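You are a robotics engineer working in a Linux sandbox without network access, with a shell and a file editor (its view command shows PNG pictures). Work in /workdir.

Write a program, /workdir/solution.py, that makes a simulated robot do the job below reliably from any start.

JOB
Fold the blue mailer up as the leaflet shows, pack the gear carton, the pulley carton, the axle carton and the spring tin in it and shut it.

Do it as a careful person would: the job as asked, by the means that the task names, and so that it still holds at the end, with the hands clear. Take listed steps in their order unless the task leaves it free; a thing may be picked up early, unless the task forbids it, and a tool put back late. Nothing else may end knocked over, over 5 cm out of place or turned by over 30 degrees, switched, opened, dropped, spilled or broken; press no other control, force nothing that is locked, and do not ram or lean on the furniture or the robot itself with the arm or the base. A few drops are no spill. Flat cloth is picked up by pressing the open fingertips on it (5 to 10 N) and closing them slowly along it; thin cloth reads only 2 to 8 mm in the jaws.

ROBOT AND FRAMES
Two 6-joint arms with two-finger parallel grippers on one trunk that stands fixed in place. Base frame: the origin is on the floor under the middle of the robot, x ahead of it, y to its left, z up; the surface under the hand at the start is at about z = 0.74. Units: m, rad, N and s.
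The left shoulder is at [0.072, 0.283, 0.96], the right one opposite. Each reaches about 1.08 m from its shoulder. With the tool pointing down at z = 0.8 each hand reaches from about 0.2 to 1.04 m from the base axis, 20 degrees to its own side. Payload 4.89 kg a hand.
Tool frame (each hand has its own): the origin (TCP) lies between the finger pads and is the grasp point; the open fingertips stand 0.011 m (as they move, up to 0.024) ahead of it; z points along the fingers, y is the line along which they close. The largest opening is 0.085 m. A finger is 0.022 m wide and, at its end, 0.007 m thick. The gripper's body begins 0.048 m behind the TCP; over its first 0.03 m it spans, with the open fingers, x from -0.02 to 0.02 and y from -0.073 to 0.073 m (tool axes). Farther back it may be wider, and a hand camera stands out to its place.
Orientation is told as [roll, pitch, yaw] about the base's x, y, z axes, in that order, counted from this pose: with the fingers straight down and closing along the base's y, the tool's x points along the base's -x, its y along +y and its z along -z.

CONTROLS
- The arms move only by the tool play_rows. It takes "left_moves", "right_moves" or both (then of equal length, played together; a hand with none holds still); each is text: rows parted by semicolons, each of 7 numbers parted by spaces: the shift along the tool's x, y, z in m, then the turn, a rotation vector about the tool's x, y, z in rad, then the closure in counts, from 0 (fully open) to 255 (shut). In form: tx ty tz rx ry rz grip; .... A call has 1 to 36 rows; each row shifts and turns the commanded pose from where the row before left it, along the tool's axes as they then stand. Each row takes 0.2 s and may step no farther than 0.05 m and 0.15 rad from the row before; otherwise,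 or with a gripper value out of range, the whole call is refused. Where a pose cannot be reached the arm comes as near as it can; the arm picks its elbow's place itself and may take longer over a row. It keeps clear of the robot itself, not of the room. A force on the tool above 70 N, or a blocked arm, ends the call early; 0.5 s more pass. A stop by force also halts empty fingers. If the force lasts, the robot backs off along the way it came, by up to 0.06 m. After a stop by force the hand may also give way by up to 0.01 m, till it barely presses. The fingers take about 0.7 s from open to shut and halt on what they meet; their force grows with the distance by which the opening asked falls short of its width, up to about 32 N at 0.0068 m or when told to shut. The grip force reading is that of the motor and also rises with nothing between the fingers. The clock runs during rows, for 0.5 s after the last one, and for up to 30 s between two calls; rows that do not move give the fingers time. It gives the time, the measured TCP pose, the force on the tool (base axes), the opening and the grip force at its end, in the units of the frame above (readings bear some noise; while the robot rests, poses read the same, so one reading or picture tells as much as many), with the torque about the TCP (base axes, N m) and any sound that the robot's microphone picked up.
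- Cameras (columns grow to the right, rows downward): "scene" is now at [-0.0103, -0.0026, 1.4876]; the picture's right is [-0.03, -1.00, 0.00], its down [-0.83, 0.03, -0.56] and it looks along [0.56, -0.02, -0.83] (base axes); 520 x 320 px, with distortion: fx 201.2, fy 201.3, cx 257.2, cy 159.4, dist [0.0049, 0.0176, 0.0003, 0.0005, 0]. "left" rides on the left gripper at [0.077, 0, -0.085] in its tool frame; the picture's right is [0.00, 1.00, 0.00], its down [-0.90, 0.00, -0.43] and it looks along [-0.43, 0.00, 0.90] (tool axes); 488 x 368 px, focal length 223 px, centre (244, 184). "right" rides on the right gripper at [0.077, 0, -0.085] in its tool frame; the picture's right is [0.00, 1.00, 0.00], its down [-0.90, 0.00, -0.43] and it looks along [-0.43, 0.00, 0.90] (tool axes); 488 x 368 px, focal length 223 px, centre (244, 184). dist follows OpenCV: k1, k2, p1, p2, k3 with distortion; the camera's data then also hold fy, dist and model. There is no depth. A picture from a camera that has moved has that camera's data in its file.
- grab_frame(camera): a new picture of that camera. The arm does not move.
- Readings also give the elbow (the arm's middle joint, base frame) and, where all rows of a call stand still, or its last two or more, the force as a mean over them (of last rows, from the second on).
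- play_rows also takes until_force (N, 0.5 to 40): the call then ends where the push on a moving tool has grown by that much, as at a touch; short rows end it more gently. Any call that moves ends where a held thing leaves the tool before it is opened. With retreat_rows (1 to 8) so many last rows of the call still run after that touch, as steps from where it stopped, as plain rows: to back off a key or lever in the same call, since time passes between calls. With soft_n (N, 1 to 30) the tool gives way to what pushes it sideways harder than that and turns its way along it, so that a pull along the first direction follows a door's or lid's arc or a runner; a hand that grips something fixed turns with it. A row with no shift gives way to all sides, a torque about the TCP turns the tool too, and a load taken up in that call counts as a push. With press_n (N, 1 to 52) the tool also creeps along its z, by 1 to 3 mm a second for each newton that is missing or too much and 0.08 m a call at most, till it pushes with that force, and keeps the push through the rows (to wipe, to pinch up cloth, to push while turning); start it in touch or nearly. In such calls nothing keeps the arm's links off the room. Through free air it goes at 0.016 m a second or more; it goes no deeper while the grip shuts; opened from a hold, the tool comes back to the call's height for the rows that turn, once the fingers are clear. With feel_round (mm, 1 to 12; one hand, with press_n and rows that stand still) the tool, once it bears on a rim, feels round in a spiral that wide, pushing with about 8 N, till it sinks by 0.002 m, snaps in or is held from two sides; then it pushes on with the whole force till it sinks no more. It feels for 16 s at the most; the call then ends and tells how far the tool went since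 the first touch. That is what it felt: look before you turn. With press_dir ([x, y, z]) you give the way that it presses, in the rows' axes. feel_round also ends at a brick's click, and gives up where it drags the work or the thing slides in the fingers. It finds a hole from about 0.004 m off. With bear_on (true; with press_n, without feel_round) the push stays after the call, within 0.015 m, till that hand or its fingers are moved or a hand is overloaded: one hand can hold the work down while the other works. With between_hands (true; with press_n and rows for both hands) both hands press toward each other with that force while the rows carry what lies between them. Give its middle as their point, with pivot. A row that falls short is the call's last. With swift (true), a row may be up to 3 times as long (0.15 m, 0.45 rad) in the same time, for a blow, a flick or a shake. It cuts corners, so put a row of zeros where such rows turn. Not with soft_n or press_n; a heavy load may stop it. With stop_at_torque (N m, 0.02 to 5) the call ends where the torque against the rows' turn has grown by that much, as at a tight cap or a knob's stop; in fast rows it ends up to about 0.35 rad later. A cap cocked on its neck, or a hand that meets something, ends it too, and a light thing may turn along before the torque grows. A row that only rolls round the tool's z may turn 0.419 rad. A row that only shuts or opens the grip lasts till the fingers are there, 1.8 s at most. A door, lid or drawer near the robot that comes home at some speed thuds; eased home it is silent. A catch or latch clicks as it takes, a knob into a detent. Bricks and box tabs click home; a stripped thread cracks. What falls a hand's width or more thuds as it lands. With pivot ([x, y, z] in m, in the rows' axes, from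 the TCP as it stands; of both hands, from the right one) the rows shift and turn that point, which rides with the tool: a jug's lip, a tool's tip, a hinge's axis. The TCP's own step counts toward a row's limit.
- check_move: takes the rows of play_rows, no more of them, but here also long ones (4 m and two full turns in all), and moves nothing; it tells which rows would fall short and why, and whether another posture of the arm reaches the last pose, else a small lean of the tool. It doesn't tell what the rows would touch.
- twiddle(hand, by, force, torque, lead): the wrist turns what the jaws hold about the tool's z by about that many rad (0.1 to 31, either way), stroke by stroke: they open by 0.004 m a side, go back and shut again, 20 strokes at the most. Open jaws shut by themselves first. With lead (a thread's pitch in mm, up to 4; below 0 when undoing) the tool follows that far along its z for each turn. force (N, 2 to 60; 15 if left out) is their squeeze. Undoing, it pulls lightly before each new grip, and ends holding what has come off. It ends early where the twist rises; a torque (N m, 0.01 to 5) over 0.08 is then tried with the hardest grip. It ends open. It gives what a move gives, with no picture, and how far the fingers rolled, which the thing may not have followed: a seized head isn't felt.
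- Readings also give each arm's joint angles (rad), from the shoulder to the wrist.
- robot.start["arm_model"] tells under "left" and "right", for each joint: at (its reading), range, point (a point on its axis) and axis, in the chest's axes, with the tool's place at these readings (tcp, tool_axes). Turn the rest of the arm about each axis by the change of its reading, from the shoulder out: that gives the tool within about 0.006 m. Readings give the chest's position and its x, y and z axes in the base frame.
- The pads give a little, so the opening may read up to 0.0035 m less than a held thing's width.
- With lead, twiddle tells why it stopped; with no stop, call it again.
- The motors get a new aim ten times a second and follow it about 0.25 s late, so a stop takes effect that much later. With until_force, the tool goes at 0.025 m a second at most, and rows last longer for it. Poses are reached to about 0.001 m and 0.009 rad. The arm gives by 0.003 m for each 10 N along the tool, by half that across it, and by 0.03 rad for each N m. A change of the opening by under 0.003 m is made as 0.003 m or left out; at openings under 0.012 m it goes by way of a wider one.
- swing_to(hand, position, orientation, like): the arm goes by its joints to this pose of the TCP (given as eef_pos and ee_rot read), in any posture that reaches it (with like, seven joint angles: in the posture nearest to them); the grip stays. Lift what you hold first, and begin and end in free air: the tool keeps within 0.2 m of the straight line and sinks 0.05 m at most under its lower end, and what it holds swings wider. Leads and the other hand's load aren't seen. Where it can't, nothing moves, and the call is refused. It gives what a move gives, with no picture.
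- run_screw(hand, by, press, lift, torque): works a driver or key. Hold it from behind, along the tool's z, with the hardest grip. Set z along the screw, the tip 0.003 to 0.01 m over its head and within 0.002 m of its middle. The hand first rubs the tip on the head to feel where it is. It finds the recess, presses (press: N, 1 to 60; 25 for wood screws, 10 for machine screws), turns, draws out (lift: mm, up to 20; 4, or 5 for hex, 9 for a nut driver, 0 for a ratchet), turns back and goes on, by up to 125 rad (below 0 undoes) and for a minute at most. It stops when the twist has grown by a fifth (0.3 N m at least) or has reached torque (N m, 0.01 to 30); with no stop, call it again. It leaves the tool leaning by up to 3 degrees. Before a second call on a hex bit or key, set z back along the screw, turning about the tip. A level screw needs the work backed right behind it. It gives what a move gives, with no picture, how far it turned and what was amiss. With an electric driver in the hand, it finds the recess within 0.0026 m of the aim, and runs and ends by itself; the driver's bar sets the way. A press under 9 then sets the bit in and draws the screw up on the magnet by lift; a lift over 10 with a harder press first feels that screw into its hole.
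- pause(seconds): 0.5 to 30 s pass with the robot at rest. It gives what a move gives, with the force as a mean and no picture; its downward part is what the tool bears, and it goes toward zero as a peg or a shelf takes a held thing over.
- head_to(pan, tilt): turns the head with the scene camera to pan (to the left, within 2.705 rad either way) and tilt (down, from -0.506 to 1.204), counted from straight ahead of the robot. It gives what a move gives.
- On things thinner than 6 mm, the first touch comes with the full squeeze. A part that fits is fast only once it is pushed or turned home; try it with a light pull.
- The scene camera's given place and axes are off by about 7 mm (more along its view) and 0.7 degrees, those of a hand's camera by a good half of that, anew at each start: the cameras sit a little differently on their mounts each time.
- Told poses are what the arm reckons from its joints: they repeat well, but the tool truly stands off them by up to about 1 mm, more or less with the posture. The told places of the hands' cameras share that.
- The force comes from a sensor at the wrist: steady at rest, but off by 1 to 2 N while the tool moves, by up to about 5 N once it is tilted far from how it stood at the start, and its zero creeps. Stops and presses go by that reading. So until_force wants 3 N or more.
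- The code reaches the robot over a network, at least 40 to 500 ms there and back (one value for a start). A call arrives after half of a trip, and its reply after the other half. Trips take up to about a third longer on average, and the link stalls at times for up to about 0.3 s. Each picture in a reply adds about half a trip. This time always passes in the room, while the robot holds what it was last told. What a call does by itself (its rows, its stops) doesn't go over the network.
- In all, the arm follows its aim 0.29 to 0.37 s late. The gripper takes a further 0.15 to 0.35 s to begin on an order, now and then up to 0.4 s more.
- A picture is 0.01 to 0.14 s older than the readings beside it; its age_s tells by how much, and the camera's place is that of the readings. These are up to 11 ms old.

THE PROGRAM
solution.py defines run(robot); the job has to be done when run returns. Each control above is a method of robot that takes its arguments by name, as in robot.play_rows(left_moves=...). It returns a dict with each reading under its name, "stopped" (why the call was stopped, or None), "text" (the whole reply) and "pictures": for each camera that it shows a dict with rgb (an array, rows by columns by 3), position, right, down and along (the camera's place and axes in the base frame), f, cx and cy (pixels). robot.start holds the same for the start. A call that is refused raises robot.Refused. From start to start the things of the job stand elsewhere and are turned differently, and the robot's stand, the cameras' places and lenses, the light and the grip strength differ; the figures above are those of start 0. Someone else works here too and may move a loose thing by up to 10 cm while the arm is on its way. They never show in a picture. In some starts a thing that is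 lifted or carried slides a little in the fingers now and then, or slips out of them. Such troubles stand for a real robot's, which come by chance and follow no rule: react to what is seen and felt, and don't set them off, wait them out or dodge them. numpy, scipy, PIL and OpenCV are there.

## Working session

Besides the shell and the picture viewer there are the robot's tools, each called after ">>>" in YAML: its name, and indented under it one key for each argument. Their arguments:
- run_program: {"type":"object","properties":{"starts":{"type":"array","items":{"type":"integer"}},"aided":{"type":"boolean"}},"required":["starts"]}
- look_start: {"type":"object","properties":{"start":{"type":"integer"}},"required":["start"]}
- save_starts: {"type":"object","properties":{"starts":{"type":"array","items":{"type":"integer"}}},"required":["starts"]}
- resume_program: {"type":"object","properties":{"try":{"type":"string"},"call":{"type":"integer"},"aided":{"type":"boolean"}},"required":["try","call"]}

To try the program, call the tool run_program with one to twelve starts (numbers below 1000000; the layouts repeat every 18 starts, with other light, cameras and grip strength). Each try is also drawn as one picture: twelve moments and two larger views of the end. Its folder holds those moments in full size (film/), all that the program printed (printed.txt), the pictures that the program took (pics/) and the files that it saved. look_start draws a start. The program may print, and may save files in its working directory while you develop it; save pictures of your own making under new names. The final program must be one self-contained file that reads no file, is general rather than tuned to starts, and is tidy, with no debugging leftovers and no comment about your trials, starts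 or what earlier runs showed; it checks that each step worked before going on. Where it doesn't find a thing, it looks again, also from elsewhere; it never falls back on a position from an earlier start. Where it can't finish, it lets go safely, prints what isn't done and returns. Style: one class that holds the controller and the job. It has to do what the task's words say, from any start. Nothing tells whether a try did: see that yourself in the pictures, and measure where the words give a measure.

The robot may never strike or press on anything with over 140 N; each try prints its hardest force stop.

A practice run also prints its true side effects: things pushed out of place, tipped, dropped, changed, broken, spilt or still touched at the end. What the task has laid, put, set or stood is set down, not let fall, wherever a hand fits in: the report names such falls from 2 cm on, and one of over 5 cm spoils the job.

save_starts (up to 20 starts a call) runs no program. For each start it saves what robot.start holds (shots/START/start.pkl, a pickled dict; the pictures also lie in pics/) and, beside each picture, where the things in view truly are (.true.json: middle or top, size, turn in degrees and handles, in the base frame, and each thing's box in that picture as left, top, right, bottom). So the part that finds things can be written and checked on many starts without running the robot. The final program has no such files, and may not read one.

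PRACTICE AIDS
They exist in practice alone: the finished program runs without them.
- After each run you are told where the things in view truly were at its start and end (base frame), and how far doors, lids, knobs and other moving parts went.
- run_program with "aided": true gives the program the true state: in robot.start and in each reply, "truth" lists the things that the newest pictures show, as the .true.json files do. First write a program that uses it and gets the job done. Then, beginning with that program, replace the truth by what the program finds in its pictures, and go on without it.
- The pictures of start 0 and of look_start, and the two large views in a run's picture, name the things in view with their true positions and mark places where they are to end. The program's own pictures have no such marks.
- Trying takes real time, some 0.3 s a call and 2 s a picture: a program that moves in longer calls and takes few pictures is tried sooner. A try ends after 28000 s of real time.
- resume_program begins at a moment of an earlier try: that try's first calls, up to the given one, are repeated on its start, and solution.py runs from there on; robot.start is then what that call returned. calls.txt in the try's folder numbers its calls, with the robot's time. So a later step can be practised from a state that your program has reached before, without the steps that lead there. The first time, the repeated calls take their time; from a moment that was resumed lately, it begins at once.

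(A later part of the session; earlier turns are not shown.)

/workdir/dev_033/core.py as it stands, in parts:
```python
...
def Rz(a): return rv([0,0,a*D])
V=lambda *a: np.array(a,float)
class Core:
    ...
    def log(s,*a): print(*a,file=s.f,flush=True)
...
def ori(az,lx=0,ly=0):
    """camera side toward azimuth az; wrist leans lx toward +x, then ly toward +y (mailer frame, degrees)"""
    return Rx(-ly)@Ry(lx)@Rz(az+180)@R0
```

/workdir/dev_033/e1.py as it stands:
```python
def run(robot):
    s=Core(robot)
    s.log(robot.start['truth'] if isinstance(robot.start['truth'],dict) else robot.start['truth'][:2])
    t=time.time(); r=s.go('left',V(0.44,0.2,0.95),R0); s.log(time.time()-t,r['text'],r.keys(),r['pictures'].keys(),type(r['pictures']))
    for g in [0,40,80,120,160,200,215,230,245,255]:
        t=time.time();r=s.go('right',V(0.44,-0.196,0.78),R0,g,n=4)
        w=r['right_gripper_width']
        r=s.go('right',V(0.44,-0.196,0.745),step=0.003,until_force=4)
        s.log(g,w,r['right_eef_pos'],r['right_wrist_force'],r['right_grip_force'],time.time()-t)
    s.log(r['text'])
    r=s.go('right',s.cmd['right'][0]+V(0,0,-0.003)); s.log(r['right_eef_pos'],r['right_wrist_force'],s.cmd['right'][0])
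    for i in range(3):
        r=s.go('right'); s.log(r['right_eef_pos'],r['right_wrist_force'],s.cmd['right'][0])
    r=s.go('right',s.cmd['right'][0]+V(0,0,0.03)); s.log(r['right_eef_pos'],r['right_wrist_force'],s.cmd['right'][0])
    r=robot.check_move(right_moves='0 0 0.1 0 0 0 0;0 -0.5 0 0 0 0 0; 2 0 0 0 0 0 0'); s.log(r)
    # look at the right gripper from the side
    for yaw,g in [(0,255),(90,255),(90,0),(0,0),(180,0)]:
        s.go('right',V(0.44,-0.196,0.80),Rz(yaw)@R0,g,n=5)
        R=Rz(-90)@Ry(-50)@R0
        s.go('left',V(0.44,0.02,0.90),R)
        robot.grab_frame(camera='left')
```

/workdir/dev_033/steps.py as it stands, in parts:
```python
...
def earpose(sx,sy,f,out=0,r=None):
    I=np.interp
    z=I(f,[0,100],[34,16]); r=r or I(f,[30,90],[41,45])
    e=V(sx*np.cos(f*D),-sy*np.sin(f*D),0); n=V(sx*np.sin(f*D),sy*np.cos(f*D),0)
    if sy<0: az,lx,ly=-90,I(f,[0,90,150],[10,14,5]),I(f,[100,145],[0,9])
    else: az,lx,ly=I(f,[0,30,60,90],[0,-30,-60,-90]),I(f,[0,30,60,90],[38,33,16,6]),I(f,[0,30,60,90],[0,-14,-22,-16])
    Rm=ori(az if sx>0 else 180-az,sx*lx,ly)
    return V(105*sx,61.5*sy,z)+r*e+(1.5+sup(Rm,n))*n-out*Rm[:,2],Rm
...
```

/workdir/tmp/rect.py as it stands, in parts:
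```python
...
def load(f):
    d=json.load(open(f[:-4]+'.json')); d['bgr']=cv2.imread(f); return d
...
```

```bash
cd /workdir && cat > tmp/cm.py <<'E'
import re,glob,numpy as np,sys
exec(open('dev/core.py').read()); exec(open('dev/steps.py').read())
keys={'front':(R,V(-85,-135,0),ori(0)),'frontpress':(R,V(-78,-60,55),ori(0,0,-12)),'fearR':(R,*earpose(1,-1,-36,100)),'fearL':(L,*earpose(-1,-1,-36,100)),'bearR':(R,*earpose(1,1,60)),'bearL':(L,*earpose(-1,1,60)),
      'holdR':(R,V(45,-61,38),ori(0,20)),'holdL':(L,V(-45,-61,38),ori(180,-20)),'close':(L,V(0,-74,68),ori(180,0,-25)),'wingR':(R,V(188,114,163),ori(180,62)),'wingL':(L,V(-188,114,163),ori(0,-62)),'sideH':(L,V(-178,0,0),ori(180,-30))}
rows=[]
for f in glob.glob('runs/034_*/log.txt'):
    cur=None
    for l in open(f):
        if l.startswith('CM'): cur=[float(x) for x in l.split()[1:4]]
        m=re.match(r'   (\w+): (.*)',l)
        if m and cur and m.group(1) in keys:
            t=m.group(2); h,p,Q=keys[m.group(1)]; MR=Rz(cur[2]); tip=V(cur[0],cur[1],740)+MR@p; Q=MR@Q; tcp=tip-24.5*Q[:,2]
            kind='ok' if 'every row' in t else 'body' if "robot's body" in t else 'other'
            sh=re.search(r'short by ([\d.]+) m',t); sh=float(sh.group(1))*1000 if sh else 0
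            two='row 2 (' in t and 'rows' not in t
            rows.append((kind,m.group(1),cur,h,tcp,Q,sh,two))
def ik(h,tcp,Q):
    sg=1 if h==L else -1; S=V(60,420*sg,960); z=Q[:,2]; P5=tcp-242*z; d=P5-S; dd=np.hypot(*d[:2]); r=np.sqrt(max(dd**2-133**2,1))
    az=np.arctan2(d[1],d[0])+sg*np.arcsin(min(1,133/dd)); e=V(np.cos(az),np.sin(az),0); tr,tz=z@e,z[2]; u=V(-tz,tr); u/=np.linalg.norm(u)
    P4=V(r,d[2])-100*u; D4=np.hypot(*P4); el=np.arccos(np.clip((425**2+392**2-D4**2)/(2*425*392),-1,1))
    up=np.arctan2(P4[1],P4[0])+np.arccos(np.clip((425**2+D4**2-392**2)/(2*425*D4),-1,1))
    return dict(dd=dd,r=r,r4=P4[0],z4=P4[1],D4=D4,el=180-el/D,up=up/D,az=az/D*sg,tcpd=np.hypot(*(tcp-S)[:2]),x=tcp[0],y=tcp[1]*sg,px=P5[0],py=P5[1]*sg,pz=P5[2])
out=[]
for kind,n,cur,h,tcp,Q,sh,two in rows:
    if kind=='other': continue
    if kind=='body' and not two: continue
    k=ik(h,tcp+V(0,0,sh),Q); out.append((k['D4'],kind,n,cur,sh,k))
out.sort(key=lambda a:a[0])
for _,kind,n,cur,sh,k in out[:95]: print(kind[:4].ljust(4),n.ljust(10),'%4d %4d %4d'%tuple(cur),'sh%3d'%sh,' '.join('%s %d'%(a,b) for a,b in k.items() if a in('dd','r4','z4','D4','el','up','az','tcpd')))
print(max(o[0] for o in out if o[1]=='body'))
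E
python3 tmp/cm.py
```

```text
body bearR       390 -200  -90 sh 47 dd 265 r4 131 z4 67 D4 147 el 159 up 94 az 28 tcpd 360
body wingL       430  -50  -60 sh 34 dd 261 r4 129 z4 72 D4 148 el 159 up 96 az 20 tcpd 431
body frontpress  430 -450  -90 sh  6 dd 259 r4 124 z4 82 D4 148 el 159 up 100 az 20 tcpd 308
body bearR       330  -50  -90 sh 73 dd 259 r4 130 z4 73 D4 150 el 159 up 96 az -6 tcpd 368
body bearR       360  -50 -115 sh 81 dd 255 r4 129 z4 76 D4 150 el 159 up 97 az -22 tcpd 345
body sideH       390  -50  -60 sh 89 dd 265 r4 138 z4 59 D4 150 el 159 up 90 az -18 tcpd 385
ok   frontpress  330 -200  -60 sh  0 dd 264 r4 130 z4 74 D4 150 el 159 up 96 az -30 tcpd 309
ok   bearR       390  -50 -115 sh  0 dd 274 r4 150 z4 -4 D4 151 el 159 up 65 az -19 tcpd 368
body bearR       390 -450 -115 sh 37 dd 265 r4 130 z4 77 D4 151 el 159 up 97 az 76 tcpd 335
body sideH       360  -50  -60 sh127 dd 247 r4 117 z4 96 D4 151 el 159 up 106 az -21 tcpd 367
body front       360 -200  -60 sh 31 dd 266 r4 130 z4 77 D4 151 el 159 up 97 az -28 tcpd 266
body front       390 -450 -115 sh 34 dd 264 r4 129 z4 80 D4 152 el 159 up 99 az 7 tcpd 264
body bearR       330  -50 -115 sh111 dd 239 r4 109 z4 107 D4 153 el 158 up 111 az -25 tcpd 324
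body frontpress  360 -450 -115 sh 33 dd 245 r4 108 z4 108 D4 153 el 158 up 112 az 11 tcpd 282
body holdR       390 -200 -115 sh 50 dd 249 r4 111 z4 104 D4 153 el 158 up 110 az 2 tcpd 320
body sideH       330  -50  -60 sh150 dd 230 r4 98 z4 117 D4 153 el 158 up 117 az -25 tcpd 351
body bearR       360 -200  -90 sh 97 dd 235 r4 95 z4 120 D4 153 el 158 up 118 az 32 tcpd 330
body front       430 -450  -90 sh 69 dd 241 r4 101 z4 115 D4 153 el 158 up 115 az 20 tcpd 241
body bearR       430 -200 -115 sh120 dd 228 r4 93 z4 121 D4 153 el 158 up 119 az 21 tcpd 338
body holdR       360 -200  -90 sh 25 dd 253 r4 115 z4 101 D4 153 el 158 up 108 az 12 tcpd 291
body holdR       390 -450 -115 sh 11 dd 251 r4 116 z4 100 D4 153 el 158 up 108 az 62 tcpd 257
body wingL       390  -50  -60 sh 81 dd 221 r4 79 z4 132 D4 154 el 158 up 126 az 24 tcpd 398
body holdR       330 -200  -90 sh 53 dd 225 r4 82 z4 130 D4 154 el 158 up 125 az 14 tcpd 267
body frontpress  430 -450  -60 sh 37 dd 231 r4 90 z4 125 D4 154 el 158 up 121 az 39 tcpd 274
body bearR       360 -450 -115 sh 64 dd 246 r4 107 z4 111 D4 154 el 158 up 113 az 84 tcpd 309
body front       360 -450 -115 sh 74 dd 237 r4 96 z4 120 D4 154 el 158 up 118 az 8 tcpd 237
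body frontpress  390 -450  -90 sh 58 dd 219 r4 76 z4 134 D4 155 el 158 up 127 az 24 tcpd 269
body holdR       360 -200 -115 sh 78 dd 223 r4 80 z4 133 D4 155 el 158 up 126 az 3 tcpd 297
body bearR       330 -200  -90 sh117 dd 205 r4 56 z4 145 D4 155 el 158 up 135 az 38 tcpd 301
body frontpress  330 -450 -115 sh 62 dd 217 r4 74 z4 137 D4 156 el 158 up 128 az 13 tcpd 253
body front       330 -450 -115 sh 96 dd 211 r4 63 z4 142 D4 156 el 158 up 133 az 9 tcpd 211
body wingL       360  -50  -60 sh 84 dd 192 r4 39 z4 151 D4 156 el 158 up 142 az 29 tcpd 374
body bearR       330 -450 -115 sh 75 dd 229 r4 87 z4 129 D4 156 el 158 up 123 az 93 tcpd 285
body front       330 -200  -60 sh 61 dd 251 r4 113 z4 107 D4 156 el 158 up 110 az -32 tcpd 251
body front       430 -450  -60 sh 96 dd 211 r4 65 z4 142 D4 156 el 158 up 132 az 45 tcpd 211
body front       390 -450  -90 sh101 dd 202 r4 52 z4 147 D4 156 el 158 up 137 az 25 tcpd 202
ok   wingL       330 -200  -60 sh  0 dd 251 r4 156 z4 -13 D4 156 el 158 up 62 az -19 tcpd 463
ok   front       390 -200  -60 sh  0 dd 283 r4 150 z4 46 D4 157 el 158 up 84 az -24 tcpd 283
body frontpress  360 -450  -90 sh 75 dd 190 r4 38 z4 152 D4 157 el 158 up 143 az 29 tcpd 239
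body holdR       330 -200 -115 sh 94 dd 199 r4 49 z4 149 D4 157 el 158 up 139 az 3 tcpd 275
body bearR       390 -200 -115 sh148 dd 190 r4 42 z4 152 D4 158 el 158 up 141 az 27 tcpd 299
ok   bearR       360  -50  -90 sh  0 dd 283 r4 158 z4 0 D4 158 el 158 up 67 az -6 tcpd 393
ok   frontpress  390 -450 -115 sh  0 dd 273 r4 140 z4 75 D4 159 el 157 up 95 az 10 tcpd 311
ok   holdR       430 -200 -115 sh  0 dd 284 r4 152 z4 54 D4 162 el 157 up 86 az 2 tcpd 352
ok   wingR       330  -50 -115 sh  0 dd 204 r4 85 z4 139 D4 163 el 157 up 125 az 58 tcpd 313
ok   bearR       430 -450 -115 sh  0 dd 294 r4 163 z4 32 D4 166 el 156 up 78 az 68 tcpd 370
ok   holdR       390 -200  -90 sh  0 dd 281 r4 148 z4 75 D4 166 el 156 up 94 az 10 tcpd 316
ok   frontpress  360 -200  -60 sh  0 dd 280 r4 149 z4 74 D4 167 el 156 up 93 az -26 tcpd 326
ok   holdR       330 -450  -90 sh  0 dd 266 r4 136 z4 100 D4 169 el 156 up 103 az 68 tcpd 225
ok   sideH       430  -50  -60 sh  0 dd 293 r4 169 z4 -27 D4 171 el 156 up 57 az -16 tcpd 410
ok   wingR       360  -50 -115 sh  0 dd 232 r4 113 z4 130 D4 172 el 156 up 116 az 50 tcpd 341
ok   front       430 -450 -115 sh  0 dd 302 r4 171 z4 46 D4 177 el 155 up 82 az 5 tcpd 302
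ok   holdR       430 -450 -115 sh  0 dd 287 r4 155 z4 85 D4 177 el 155 up 96 az 53 tcpd 296
ok   wingL       360 -200  -60 sh  0 dd 271 r4 177 z4 -12 D4 178 el 155 up 63 az -17 tcpd 481
ok   bearR       430 -200  -90 sh  0 dd 305 r4 177 z4 17 D4 178 el 155 up 72 az 24 tcpd 399
ok   bearR       430  -50 -115 sh  0 dd 302 r4 182 z4 -4 D4 182 el 154 up 65 az -16 tcpd 401
ok   sideH       330  -50  -90 sh  0 dd 313 r4 183 z4 5 D4 183 el 154 up 68 az -5 tcpd 388
ok   front       430 -200  -60 sh  0 dd 308 r4 178 z4 46 D4 184 el 154 up 81 az -21 tcpd 308
ok   wingR       390  -50 -115 sh  0 dd 261 r4 140 z4 120 D4 185 el 154 up 107 az 44 tcpd 369
ok   frontpress  390 -200  -60 sh  0 dd 298 r4 169 z4 74 D4 185 el 154 up 90 az -23 tcpd 346
ok   fearR       430 -200 -115 sh  0 dd 217 r4 72 z4 171 D4 186 el 154 up 134 az 13 tcpd 250
ok   bearR       390  -50  -90 sh  0 dd 308 r4 186 z4 1 D4 186 el 153 up 67 az -5 tcpd 417
ok   holdR       330 -200  -60 sh  0 dd 294 r4 165 z4 92 D4 189 el 153 up 96 az 12 tcpd 282
ok   holdR       360 -450  -90 sh  0 dd 291 r4 163 z4 99 D4 191 el 153 up 98 az 61 tcpd 253
ok   holdR       330  -50  -90 sh  0 dd 313 r4 185 z4 54 D4 192 el 153 up 83 az -23 tcpd 379
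ok   holdR       330  -50 -115 sh  0 dd 314 r4 189 z4 38 D4 193 el 152 up 78 az -34 tcpd 397
ok   bearR       330 -200  -60 sh  0 dd 319 r4 190 z4 41 D4 194 el 152 up 79 az 23 tcpd 376
ok   bearR       330 -450  -90 sh  0 dd 316 r4 189 z4 59 D4 198 el 152 up 84 az 74 tcpd 340
ok   frontpress  430 -450 -115 sh  0 dd 311 r4 183 z4 75 D4 198 el 152 up 89 az 8 tcpd 350
ok   wingL       390 -200  -60 sh  0 dd 292 r4 200 z4 -11 D4 201 el 151 up 63 az -15 tcpd 500
ok   fearR       330  -50 -115 sh  0 dd 258 r4 122 z4 159 D4 201 el 151 up 119 az -36 tcpd 300
ok   fearR       330  -50  -90 sh  0 dd 246 r4 107 z4 170 D4 201 el 151 up 124 az -13 tcpd 278
ok   fearR       390 -200  -90 sh  0 dd 231 r4 90 z4 183 D4 204 el 151 up 130 az 27 tcpd 240
ok   holdR       430 -200  -90 sh  0 dd 320 r4 191 z4 74 D4 205 el 151 up 87 az 9 tcpd 351
ok   fearR       390 -450 -115 sh  0 dd 226 r4 84 z4 189 D4 207 el 150 up 132 az 81 tcpd 215
ok   wingR       430  -50 -115 sh  0 dd 300 r4 177 z4 107 D4 207 el 150 up 97 az 38 tcpd 406
ok   holdR       360  -50 -115 sh  0 dd 330 r4 206 z4 39 D4 210 el 150 up 77 az -31 tcpd 412
ok   fearR       360  -50 -115 sh  0 dd 271 r4 137 z4 160 D4 211 el 150 up 115 az -32 tcpd 313
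ok   sideH       360  -50  -90 sh  0 dd 339 r4 212 z4 5 D4 212 el 150 up 68 az -4 tcpd 410
ok   bearL       330  -50  -90 sh  0 dd 329 r4 212 z4 -4 D4 212 el 150 up 65 az -27 tcpd 437
ok   frontpress  430 -200  -60 sh  0 dd 325 r4 199 z4 75 D4 213 el 150 up 87 az -20 tcpd 374
body front       330 -200  -90 sh 10 dd 333 r4 205 z4 56 D4 213 el 150 up 81 az -42 tcpd 333
ok   holdR       390 -450  -90 sh  0 dd 316 r4 191 z4 97 D4 214 el 149 up 93 az 56 tcpd 281
ok   holdR       360  -50  -90 sh  0 dd 334 r4 207 z4 55 D4 214 el 149 up 81 az -20 tcpd 396
ok   bearL       330  -50  -60 sh  0 dd 337 r4 216 z4 4 D4 216 el 149 up 67 az -48 tcpd 397
ok   fearR       360  -50  -90 sh  0 dd 268 r4 132 z4 171 D4 216 el 149 up 118 az -11 tcpd 297
ok   bearR       360 -450  -90 sh  0 dd 336 r4 210 z4 55 D4 217 el 149 up 80 az 69 tcpd 366
ok   holdR       360 -200  -60 sh  0 dd 323 r4 197 z4 91 D4 217 el 149 up 91 az 11 tcpd 309
ok   fearR       430 -450 -115 sh  0 dd 255 r4 119 z4 187 D4 222 el 148 up 123 az 70 tcpd 249
ok   fearR       390  -50 -115 sh  0 dd 286 r4 154 z4 160 D4 223 el 148 up 112 az -28 tcpd 328
ok   frontpress  330 -200  -90 sh  0 dd 335 r4 209 z4 79 D4 224 el 148 up 86 az -39 tcpd 361
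body holdR       360 -450 -115 sh114 dd 226 r4 86 z4 207 D4 224 el 148 up 133 az 70 tcpd 228
ok   bearR       430  -50  -90 sh  0 dd 343 r4 224 z4 1 D4 224 el 148 up 66 az -4 tcpd 452
ok   front       360 -200  -90 sh  0 dd 346 r4 220 z4 46 D4 225 el 148 up 77 az -39 tcpd 346
ok   bearR       360 -200  -60 sh  0 dd 349 r4 223 z4 39 D4 226 el 148 up 76 az 21 tcpd 405
360.04933544289327
```

```bash
cd /workdir
python3 - <<'E'
import pickle,json
t=pickle.load(open('runs/034_start19/truth.pkl','rb'))
for k in ('blue mailer','gear carton','spring tin'): print(t[k])
print([k for k in t if not k.startswith('blue')])
print(open('runs/034_start19/pics/003_scene.json').read())
print(open('runs/034_start19/pics/004_left.json').read())
E
python3 - <<'E'
import cv2,glob,numpy as np
fs=sorted(glob.glob('/workdir/runs/034_start21/pics/*.png'))[2:15]
fs=[f for f in fs if '001_' not in f]
ims=[cv2.resize(cv2.imread(f),(400,300),interpolation=cv2.INTER_AREA) for f in fs][:12]
for im,f in zip(ims,fs): cv2.putText(im,f.split('/')[-1][:-4],(5,292),0,0.6,(0,255,255),2)
cv2.imwrite('/workdir/tmp/a.png',np.vstack([np.hstack(ims[i:i+4]) for i in (0,4,8)]))
E
```

```text
{'name': 'blue mailer', 'centre': [0.38, -0.501, 0.741], 'size': [0.216, 0.123, 0.003], 'yaw': -98.0, 'tilt': 0, 'foot_top_z': [0.74, 0.743]}
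{'name': 'gear carton', 'centre': [0.277, -0.084, 0.749], 'size': [0.07, 0.048, 0.018], 'yaw': 109.0, 'tilt': 0, 'foot_top_z': [0.74, 0.758]}
{'name': 'spring tin', 'centre': [0.377, -0.227, 0.749], 'size': [0.052, 0.052, 0.018], 'yaw': -103.0, 'tilt': 0, 'foot_top_z': [0.74, 0.758]}
['gear carton', 'pulley carton', 'axle carton', 'spring tin', 'leaflet', 'steel yoke ring', 'red magnet']
{"position": [-0.0266, -0.0383, 1.4824], "right": [-0.5422, -0.8403, 0.0], "down": [-0.7281, 0.4698, -0.4992], "along": [0.4195, -0.2707, -0.8665], "f": 210.2, "cx": 257.2, "cy": 159.4, "fy": 210.4, "dist": [0.0049, 0.0176, 0.0003, 0.0005, 0], "model": "radial", "age_s": 0.042}
{"position": [0.6539, -0.0906, 1.1499], "right": [0.7808, -0.6247, 0.0006], "down": [-0.5648, -0.7055, 0.4282], "along": [-0.2672, -0.3347, -0.9037], "f": 222.8, "cx": 244.0, "cy": 184.0, "age_s": 0.027}
```

View /workdir/tmp/a.png

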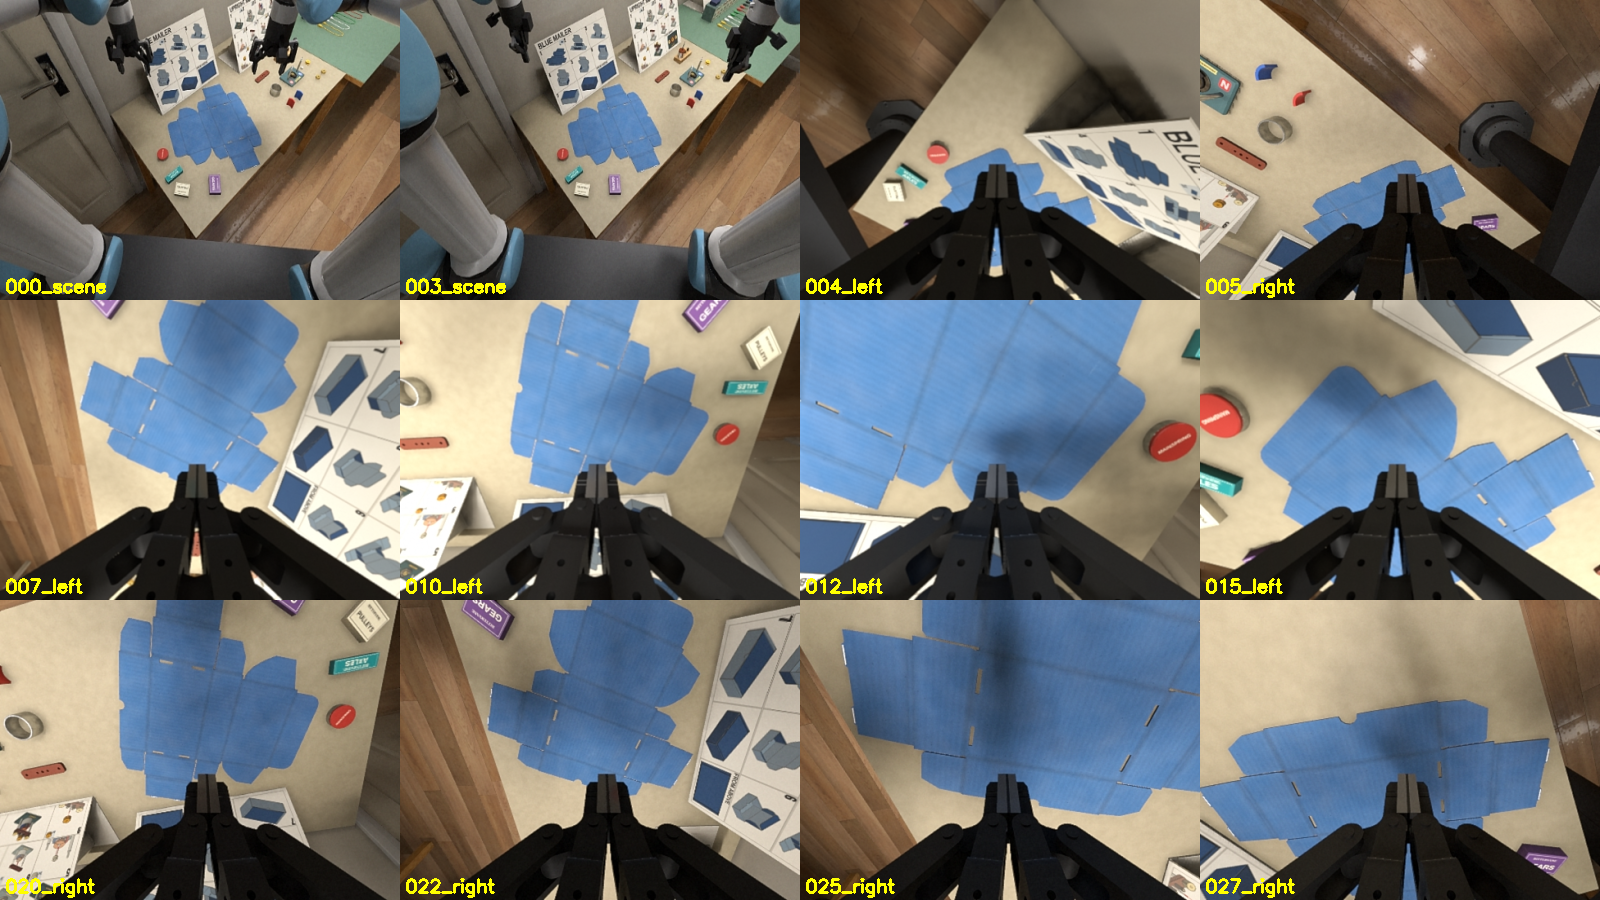

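```bash
mkdir -p /workdir/src && cd /workdir && cat > src/a_head.py <<'E'
"""Folds the blue mailer, packs the three cartons and the tin in it and shuts it.

Lengths are millimetres, angles degrees and forces newtons. The mailer frame has its origin on the
table under the middle of the mailer's floor, x to the right, y toward the lid and z up. A side is
-1 (left) or +1 (right). One hand holds the card while the other folds it.
"""
import re

import cv2
import numpy as np
from scipy import ndimage
from scipy.spatial import ConvexHull
from scipy.spatial.transform import Rotation

LEFT, RIGHT, SCENE = "left", "right", "scene"
HAND = {-1: LEFT, 1: RIGHT}
SIDE = {LEFT: -1, RIGHT: 1}
POINTING_DOWN = np.diag([-1.0, 1.0, -1.0])
CARD = 3.0


def vec(*values):
    return np.array(values, float)


def sin(angle):
    return np.sin(np.radians(angle))


def cos(angle):
    return np.cos(np.radians(angle))


def heading(direction):
    return np.degrees(np.arctan2(direction[1], direction[0]))


def wrap(angle):
    return (angle + 180) % 360 - 180


def unit(vectors):
    return vectors / (np.linalg.norm(vectors, axis=-1, keepdims=True) + 1e-12)


def turn(x=0.0, y=0.0, z=0.0):
    """The rotation matrix of a rotation vector."""
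    return cv2.Rodrigues(np.radians(vec(x, y, z)))[0]


def cut_panels():
    """The blank: name -> (parent, point on the crease, axis of the crease, outline)."""
    def mirrored(half):
        return half + [(-x, y) for x, y in reversed(half)]

    panels = {"floor": (None, None, None, mirrored([(108, -61.5), (108, 61.5)]))}
    for end, name in ((-1, "front"), (1, "back")):
        panels[name] = ("floor", (0, 61.5 * end), (end, 0), mirrored([(105, 61.5 * end), (105, 124.5 * end)]))
    panels["lid"] = ("back", (0, 124.5), (1, 0), mirrored([(97, 124.5), (97, 244.2)]))
    panels["tuck"] = ("lid", (0, 244.2), (1, 0), mirrored([(92, 244.2), (92, 285), (77, 300.5)]))
    for side, hand in HAND.items():
        def add(name, parent, half):
            outline = [(side * x, y) for x, y in half]
            panels[f"{hand} {name}"] = (parent, (outline[0][0], 0), (0, -side), outline)

        def strip(near, far, near_half, far_half):
            return [(near, -near_half), (far, -far_half), (far, far_half), (near, near_half)]

        for end, name in ((-1, "front"), (1, "back")):
            ear = [(105, 65), (160, 65), (160, 107), (137, 120), (105, 122)]
            add(f"{name} ear", name, [(x, y * end) for x, y in ear])
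        add("outer wall", "floor", strip(108, 171.3, 62.5, 62.5))
        add("rim", f"{hand} outer wall", strip(171.3, 178.2, 60, 60))
        add("inner wall", f"{hand} rim", strip(178.2, 239.7, 58, 55))
        add("wing", "lid", [(97, 126), (150, 177), (150, 217), (97, 236)])
    return panels


PANELS = cut_panels()
CREASES = [name for name in PANELS if name != "floor"]
E
cat > src/c_vision.py <<'E'
    # ---------------------------------------------------------------- pictures

    def model_card(self):
        """Each panel as a convex slab, and points along the borders of its two faces."""
        self.slabs, points, tangents, owners = [], [], [], []
        for index, (_, _, _, outline) in enumerate(PANELS.values()):
            corners = [(x, y, z) for x, y in outline for z in (0, CARD)]
            self.slabs.append(np.unique(ConvexHull(corners).equations.round(6), axis=0))
            for a, b in zip(corners, corners[2:] + corners[:2]):
                edge = np.subtract(b, a)
                count = int(np.linalg.norm(edge) / 9)
                points += [a + edge * (i + 0.5) / count for i in range(count)]
                tangents += [unit(edge)] * count
                owners += [index] * count
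        self.border = np.array(points), np.array(tangents), np.array(owners)

    def own_body(self, reply):
        """Balls (x, y, z, radius) that cover both arms."""
        balls = []
        for hand in SIDE:
            tcp, axes = self.measured(hand, reply)
            width = 1000 * reply[hand + "_gripper_width"]
            tip, elbow = self.tip_length(width), 1000 * vec(*reply[hand + "_elbow"])
            links = [((0, 0, tip - 85), (0, 0, -150), 44), ((0, 0, -150), (0, 0, -242), 55), ((40, 0, -100), (85, 0, -100), 35)]
            for s in (-1, 1):
                knuckle = (0, s * (width / 2 + 9), tip - 40)
                links += [((0, s * (width / 2 + 3), tip - 6), knuckle, 14), (knuckle, (0, s * (width / 4 + 48), tip - 85), 21)]
            links = [(tcp + axes @ a, tcp + axes @ b, radius) for a, b, radius in links]
            links += [(tcp - 242 * axes[:, 2], elbow, 100), (elbow, self.shoulder(hand), 90)]
            balls += [(*centre, radius) for a, b, radius in links for centre in np.linspace(a, b, 8)]
        return np.array(balls)

    def view_of(self, camera, reply):
        """A picture freed of distortion, with its camera and the pixels that the arms leave clear."""
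        picture = reply["pictures"][camera]
        rgb = np.ascontiguousarray(picture["rgb"])
        lens = np.array([[picture["f"], 0, picture["cx"]], [0, picture.get("fy", picture["f"]), picture["cy"]], [0, 0, 1]])
        if picture.get("dist") is not None:
            rgb = cv2.undistort(rgb, lens, vec(*picture["dist"]))
        rgb = rgb.astype(np.float32)
        view = {"camera": camera, "rgb": rgb, "lens": lens, "warmth": rgb[..., 0] - 0.75 * rgb[..., 2],
                "position": 1000 * vec(*picture["position"]),
                "axes": np.array([picture["right"], picture["down"], picture["along"]]).T}
        rows, columns = rgb.shape[:2]
        origin, rays = self.rays(view, np.dstack(np.meshgrid(np.arange(1.5, columns, 4), np.arange(1.5, rows, 4))))
        balls = self.own_body(reply)
        distance = np.linalg.norm(balls[:, :3] - origin, axis=1)
        balls, distance = balls[distance > balls[:, 3] + 5], distance[distance > balls[:, 3] + 5]
        clear = (rays @ (balls[:, :3] - origin).T < np.sqrt(distance ** 2 - balls[:, 3] ** 2)).all(-1)
        view["clear"] = cv2.resize(clear.astype(np.float32), (columns, rows))
        return view

    def look(self, *cameras):
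        return [self.view_of(camera, self.note(self.robot.grab_frame(camera=camera))) for camera in cameras]

    def eye(self, view, state=None):
        """The camera's place and axes, corrected for how it sits on its mount."""
        error = vec(*[(state or self.state)[view["camera"], i] for i in range(6)])
        return view["position"] + view["axes"] @ error[:3], view["axes"] @ turn(*error[3:])

    def project(self, view, points, state=None):
        origin, axes = self.eye(view, state)
        seen = (points - origin) @ axes @ view["lens"].T
        return np.where(seen[..., 2:] > 20, seen[..., :2] / np.maximum(seen[..., 2:], 20), -1000)

    def rays(self, view, pixels, state=None):
        origin, axes = self.eye(view, state)
        back = axes @ np.linalg.inv(view["lens"])
        return origin, unit(pixels @ back[:, :2].T + back[:, 2])

    @staticmethod
    def sample(image, pixels):
        return cv2.remap(image, pixels.astype(np.float32), None, cv2.INTER_LINEAR)

    def from_above(self, view, image, grid):
        """What the image shows at the points of a grid, and where that is in clear sight."""
        pixels = self.project(view, grid)
        return self.sample(image, pixels), self.sample(view["clear"], pixels) > 0.99

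    @staticmethod
    def level_grid(centre, half, cell, height):
        """A square of points at one height; its rows run along y and its columns along x."""
        steps = np.arange(-half, half + cell / 2, cell)
        x, y = np.meshgrid(centre[0] + steps, centre[1] + steps)
        return np.dstack([x, y, np.full_like(x, height)])

    @staticmethod
    def blueness(view):
        """From +1 for the card's blue to -1 for any other colour."""
        red, green, blue = cv2.split(view["rgb"])
        return np.clip(np.minimum((blue - red) / (blue + red + 20) - 0.1, (blue - green) / (blue + green + 20) - 0.02) * 16, -1, 1)

    # ---------------------------------------------------------------- seeing the mailer

    @staticmethod
    def panel_frames(state):
        """Where each panel is: rotations and shifts from the flat blank to the base frame."""
        frames = {"floor": (turn(z=state["yaw"]), vec(state["x"], state["y"], state["z"]))}
        for name in CREASES:
            parent, point, axis, _ = PANELS[name]
            fold, point = turn(*(vec(*axis) * state[name])), vec(*point, CARD / 2)
            axes, origin = frames[parent]
            frames[name] = axes @ fold, origin + axes @ (point - fold @ point)
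        return [np.array(part) for part in zip(*frames.values())]

    def cast(self, view, pixels, state):
        """For each pixel: how far off the card is there, and whether a blue face shows (its cut edges are brown)."""
        origin, rays = self.rays(view, pixels.reshape(-1, 2), state)
        rays = rays.astype(np.float32).T
        depth, face = np.full(rays.shape[1], np.inf), np.zeros(rays.shape[1], bool)
        for slab, axes, shift in zip(self.slabs, *self.panel_frames(state)):
            normals = slab[:, :3] @ axes.T
            slope = normals.astype(np.float32) @ rays + 1e-9
            reach = (normals @ (shift - origin) - slab[:, 3]).astype(np.float32)[:, None] / slope
            entries = np.where(slope < 0, reach, 0)
            entry = entries.max(0)
            hit = (entry < np.where(slope > 0, reach, np.inf).min(0)) & (entry < depth)
            depth[hit], face[hit] = entry[hit], abs(slab[entries[:, hit].argmax(0), 2]) > 0.9
        return depth.reshape(pixels.shape[:-1]), face.reshape(pixels.shape[:-1])

    def border_points(self, state, chosen=slice(None), ahead=0.0):
        points, tangents, owners = (part[chosen] for part in self.border)
        axes, shifts = self.panel_frames(state)
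        return np.einsum("nij,nj->ni", axes[owners], points + ahead * tangents) + shifts[owners]

    def match_borders(self, view, state, search):
        """Slides the model's pattern across each visible border; gives points, normals, found pixels and weights."""
        points = self.border_points(state)
        pixels = self.project(view, points, state)
        normals = unit(self.project(view, self.border_points(state, ahead=1.0), state) - pixels)[:, ::-1] * (1, -1)

        def across(chosen, half):
            return pixels[chosen, None] + np.arange(-half, half + 0.1, 0.5)[:, None] * normals[chosen, None]

        chosen = np.flatnonzero(self.sample(view["clear"], across(slice(None), 5)).min(1) > 0.99)
        depth, face = self.cast(view, across(chosen, 0.25), state)
        in_front = depth.min(1) > np.linalg.norm(points[chosen] - self.eye(view, state)[0], axis=1) - 6
        chosen = chosen[in_front & (face[:, 0] != face[:, 1])]
        if len(chosen) == 0:
            return chosen, np.zeros((0, 2)), np.zeros((0, 2)), np.zeros(0)
        pattern = ndimage.gaussian_filter1d(1.0 - self.cast(view, across(chosen, 4.25), state)[1], 1.8, axis=1, mode="nearest")
        pattern -= pattern.mean(1, keepdims=True)
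        seen = self.sample(view["warmth"], across(chosen, 4.25 + search))
        seen = np.lib.stride_tricks.sliding_window_view(seen, pattern.shape[1], axis=1)
        seen = seen - seen.mean(2, keepdims=True)
        overlap = np.einsum("nsk,nk->ns", seen, unit(pattern))
        likeness = overlap / np.sqrt((seen ** 2).sum(2) + 150)
        offsets = np.arange(-search, search + 0.1, 0.5)
        best = (likeness - 0.1 * (offsets / search) ** 2)[:, 1:-1].argmax(1) + 1
        before, peak, after = (likeness[np.arange(len(best)), best + i] for i in (-1, 0, 1))
        offset = offsets[best] + np.clip(0.25 * (after - before) / np.maximum(2 * peak - before - after, 1e-4), -0.5, 0.5)
        weight = np.clip((peak - 0.6) / 0.3, 0, 1) * np.minimum(np.linalg.norm(pattern, axis=1) / 1.8, 1) ** 2
        return chosen, normals[chosen], pixels[chosen] + offset[:, None] * normals[chosen], weight

    def fit(self, views, state, spreads, searches):
        """Moves the named unknowns, each expected within its spread, till the model lies on the pictures.

        Gives the new state, how unsure each unknown is left, and the share of the borders that agree.
        """
        names, spread = list(spreads), vec(*spreads.values())
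        state, prior = dict(state), vec(*[state[name] for name in names])
        for search in searches:
            matches = [self.match_borders(view, state, search) for view in views]
            weight = np.concatenate([match[3] for match in matches])

            def misses(trial):
                points = self.border_points(trial)
                return np.concatenate([((self.project(view, points[chosen], trial) - found) * normals).sum(1)
                                       for view, (chosen, normals, found, _) in zip(views, matches)])

            miss, now = misses(state), vec(*[state[name] for name in names])
            slopes = np.array([misses({**state, name: state[name] + 0.01}) - miss for name in names]).T / 0.01
            step = np.zeros(len(names))
            for scale in np.geomspace(search, 0.2 + search / 10, 8):
                trust = 0.5 * weight / (1 + ((miss + slopes @ step) / scale) ** 2) ** 2
                stiffness = slopes.T * trust @ slopes + np.diag(spread ** -2)
                step = np.linalg.solve(stiffness, (prior - now) / spread ** 2 - slopes.T @ (trust * miss))
            state.update(zip(names, now + step))
        doubt = dict(zip(names, np.sqrt(np.diag(np.linalg.inv(stiffness)))))
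        return state, doubt, weight @ (abs(miss + slopes @ step) < 1) / (len(weight) + 10)

    def find_blank(self, views):
        """Searches the whole table for the flat blank; gives its place and how well it matches."""
        cell, half = 6.0, 55
        grid = self.level_grid((500, 0), 1000, cell, self.state["z"] + CARD)
        blue, seen = np.array([self.from_above(view, self.blueness(view), grid) for view in views]).swapaxes(0, 1)
        blue = (blue * seen).sum(0) / np.maximum(seen.sum(0), 1)
        best = (-1, 0, 0, 0)
        for yaw in range(-180, 180, 4):
            shape = np.zeros((2 * half + 1,) * 2, np.uint8)
            for *_, outline in PANELS.values():
                corners = np.array(outline) @ turn(z=yaw)[:2, :2].T / cell + half
                cv2.fillConvexPoly(shape, np.int32(corners * 16), 1, shift=4)
            pattern = 3.0 * shape - 2.0 * ndimage.binary_dilation(shape, iterations=5)
            score = cv2.filter2D(blue, -1, pattern / abs(pattern).sum(), borderType=cv2.BORDER_CONSTANT)
            best = max(best, (score.max(), *grid.reshape(-1, 3)[score.argmax(), :2], yaw))
        return dict(zip(("x", "y", "yaw"), best[1:])), best[0]
E
cat > src/t_stub.py <<'E'
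class Job:
    def __init__(self):
        self.state = {"x":0,"y":0,"yaw":0,"z":740.0, **{c:0.0 for c in CREASES}, **{(c,i):0.0 for c in (LEFT,RIGHT,SCENE) for i in range(6)}}
        self.model_card()
    @staticmethod
    def measured(hand, reply):
        return 1000*vec(*reply[hand+"_eef_pos"]), Rotation.from_euler("xyz", reply[hand+"_ee_rot"]).as_matrix()@POINTING_DOWN
    @staticmethod
    def tip_length(width): return np.interp(width,[0,18,31,45,58,72,85.3],[24.5,24.6,23.8,22.2,19.9,16,11.2])
    @staticmethod
    def shoulder(hand): return vec(60,-420*SIDE[hand],960)
E
cat > tmp/lib.py <<'E'
import json,glob,pickle,time,sys,os
exec(''.join(open('/workdir/src/'+f).read()+'\n' for f in os.environ.get('PARTS','a_head.py t_stub.py c_vision.py').split()))
np.set_printoptions(precision=2,suppress=True,linewidth=200)
def fake(J,f,w=0):
    """view from a saved picture; own gripper derived from the camera's place"""
    d=json.load(open(f[:-4]+'.json')); d['rgb']=cv2.imread(f)[...,::-1]; cam=f[:-4].split('_')[-1]
    r={'pictures':{cam:d}}
    for h in SIDE: r.update({h+'_eef_pos':[0,-2*SIDE[h],2],h+'_ee_rot':[0,0,0],h+'_gripper_width':w/1000,h+'_elbow':[-.3,-SIDE[h],1.3]})
    if cam!='scene':
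        A=np.array([d['right'],d['down'],d['along']]).T; T=np.array([[0,1,0],[-.904,0,-.428],[-.428,0,.904]]).T
        Q=A@T.T; r[cam+'_eef_pos']=np.array(d['position'])-Q@[.077,0,-.085]; r[cam+'_ee_rot']=Rotation.from_matrix(Q@POINTING_DOWN).as_euler('xyz')
    return J.view_of(cam,r)
def draw(J,v,state,search=3,sc=2):
    im=cv2.resize(np.uint8(v['rgb'][...,::-1]*(0.6+0.4*v['clear'][...,None])+(1-v['clear'][...,None])*[0,40,0]),None,fx=sc,fy=sc,interpolation=cv2.INTER_CUBIC)
    ch,n,found,w=J.match_borders(v,state,search); p=J.project(v,J.border_points(state)[ch],state)
    for a,b,c in zip(p,found,w):
        ok=np.linalg.norm(a-b)<1
        cv2.circle(im,tuple(np.int32((a*sc+(sc-1)/2)*16)),20,(0,0,255) if c<.15 else (0,255,0) if ok else (0,255,255),-1,cv2.LINE_AA,4)
    return im
E
cat > tmp/v1.py <<'E'
exec(open('/workdir/tmp/lib.py').read())
for s in range(18):
    J=Job(); st=pickle.load(open(f'/workdir/shots/{s}/start.pkl','rb')); t0=time.time()
    vs=[J.view_of(c,st) for c in ('scene','left','right')]
    p,sc=J.find_blank(vs)
    T=json.load(open(glob.glob(f'/workdir/shots/{s}/pics/*scene.true.json')[0])); T=T['things'] if isinstance(T,dict) else T
    m=[x for x in T if x['name']=='blue mailer'][0]
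    print(s,'%.2f'%sc,vec(p['x']-1000*m['centre'][0],p['y']-1000*m['centre'][1],wrap(p['yaw']-m['yaw'])),'%.1fs'%(time.time()-t0))
E
python3 tmp/v1.py
```

```text
0 0.91 [-4. -4.  1.] 0.5s
1 0.72 [-4. -7.  2.] 0.5s
2 0.92 [-5.  4. -1.] 0.4s
3 0.88 [ 8. -7.  2.] 0.4s
4 0.89 [11.  8. -1.] 0.4s
5 0.87 [11. -3.  1.] 0.4s
6 0.90 [1. 4. 2.] 0.4s
7 0.88 [-11.  -6.   2.] 0.4s
8 0.92 [ 4. -6.  1.] 0.4s
9 0.89 [-8.  5.  1.] 0.4s
10 0.90 [ 1. -3.  1.] 0.4s
11 0.89 [2. 3. 0.] 0.4s
12 0.87 [-8.  0. -2.] 0.4s
13 0.91 [2. 0. 0.] 0.4s
14 0.89 [ 3. 18. -3.] 0.4s
15 0.88 [ 1. -4. -1.] 0.4s
16 0.88 [ 5. -5.  1.] 0.4s
17 0.90 [-1.  1. -2.] 0.4s
```

```bash
cd /workdir && cat > tmp/v2.py <<'E'
exec(open('/workdir/tmp/lib.py').read())
def survey(s):
    d=f'/workdir/runs/034_start{s}/'; fs=sorted(glob.glob(d+'pics/*.png'))[4:]; n=0; out=[]
    for f in fs:
        if 'scene' in f and out: break
        out.append(f)
    return out[:11],pickle.load(open(d+'truth.pkl','rb'))
def calib(J,vs):
    p,sc=J.find_blank(vs); J.state.update(p); st=J.state
    pose={'x':20,'y':20,'yaw':4}
    cam=lambda *cs:{(c,i):(5 if i<3 else 0.6) for c in cs for i in range(6)}
    st,_,a=J.fit(vs,st,pose,(16,8))
    st,d,a=J.fit(vs,st,{**pose,'z':3,**cam(LEFT,RIGHT,SCENE)},(12,6,3,2))
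    J.state=st; return d,a
if __name__=='__main__':
  for s in range(18,30):
    fs,T=survey(s); J=Job(); t0=time.time(); vs=[fake(J,f) for f in fs]; m=T['blue mailer']
    d,a=calib(J,vs); p=J.state
    print(s,len(vs),'%.2f'%a,vec(p['x']-1000*m['centre'][0],p['y']-1000*m['centre'][1],wrap(p['yaw']-m['yaw']),p['z']-740),'sd',vec(*[d[k] for k in ('x','y','z')]),*[vec(*[p[c,i] for i in range(6)]).round(1) for c in (LEFT,RIGHT)],'%.1fs'%(time.time()-t0))
    pickle.dump(p,open(f'tmp/cal{s}.pkl','wb'))
    if s==21: cv2.imwrite('tmp/a.png',np.vstack([np.hstack([draw(J,vs[i],p) for i in r]) for r in ((3,6),(8,10))]))
E
python3 tmp/v2.py
```

```text
18 11 0.68 [1.47 0.72 0.3  0.05] sd [0.15 0.24 2.21] [-0.9  3.9  4.6 -0.  -0.   0.4] [-1.   0.2 -3.1 -0.5 -0.3  0.1] 1.1s
19 11 0.62 [-0.07 -0.74  0.3   2.72] sd [0.32 0.43 2.28] [-0.1  3.7  6.4 -0.1 -0.1 -0.1] [ 6.   2.3  5.5 -0.   0.2  0.4] 1.1s
20 11 0.67 [ 0.6   0.13 -0.14  2.36] sd [0.17 0.25 2.19] [-3.3  0.4 11.6  0.3 -0.2  0.2] [ 1.2 -0.1 -2.2 -0.2  0.   0.1] 1.0s
21 11 0.65 [ 0.65 -0.2   0.61  0.58] sd [0.31 0.22 2.19] [-1.4  4.  -0.8 -0.4  0.6 -0.5] [-2.5 -0.3  5.7  0.1 -0.2 -0.3] 1.0s
22 11 0.66 [ 0.75  1.12 -0.12 -0.43] sd [0.17 0.24 2.18] [-0.2 -0.8 -3.6  0.3 -0.2  0.5] [0.4 3.5 4.9 0.2 0.3 0. ] 1.0s
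23 11 0.67 [-0.17  2.46  0.04  0.47] sd [0.2  0.24 2.24] [ 1.8  2.6  0.8 -0.7 -0.  -0.4] [-1.8  0.8  2.4  0.3 -0.3 -0.4] 1.0s
24 11 0.65 [1.62 0.17 0.29 0.04] sd [0.23 0.19 2.21] [-0.4 -2.6  0.5 -0.1 -0.2 -0.2] [ 0.9  4.9  4.4  0.1 -0.3 -0.1] 1.0s
25 11 0.66 [-0.38 -1.03 -0.1  -0.28] sd [0.16 0.25 2.17] [ 0.2  3.1 -5.1 -0.  -0.2 -0.2] [-3.7 -4.9  4.3  0.1  0.1  0.2] 1.0s
26 11 0.66 [ 0.97 -0.41  0.19  1.53] sd [0.17 0.24 2.18] [ 1.   2.  -3.7 -0.3  0.1 -0.1] [ 1.2  1.7  6.4 -0.1 -0.   0.1] 1.0s
27 11 0.66 [-1.49  0.08  0.08  1.78] sd [0.18 0.25 2.22] [1.9 0.1 5.1 0.  0.  0.3] [-0.1  2.3 -0.1 -0.1  0.5 -0. ] 1.0s
28 11 0.65 [ 1.09 -0.08  0.54  0.13] sd [0.22 0.25 2.22] [ 3.6  3.7 -0.1  0.1 -0.2 -0.5] [ 4.8 -2.3 -1.9 -0.1  0.1 -0.3] 1.1s
29 11 0.67 [-1.1   0.74  0.08 -2.22] sd [0.22 0.22 2.21] [ 0.8  6.1 -3.2  0.   0.2 -0. ] [ 1.   0.6  1.6  0.2 -0.4  0.1] 1.0s
```

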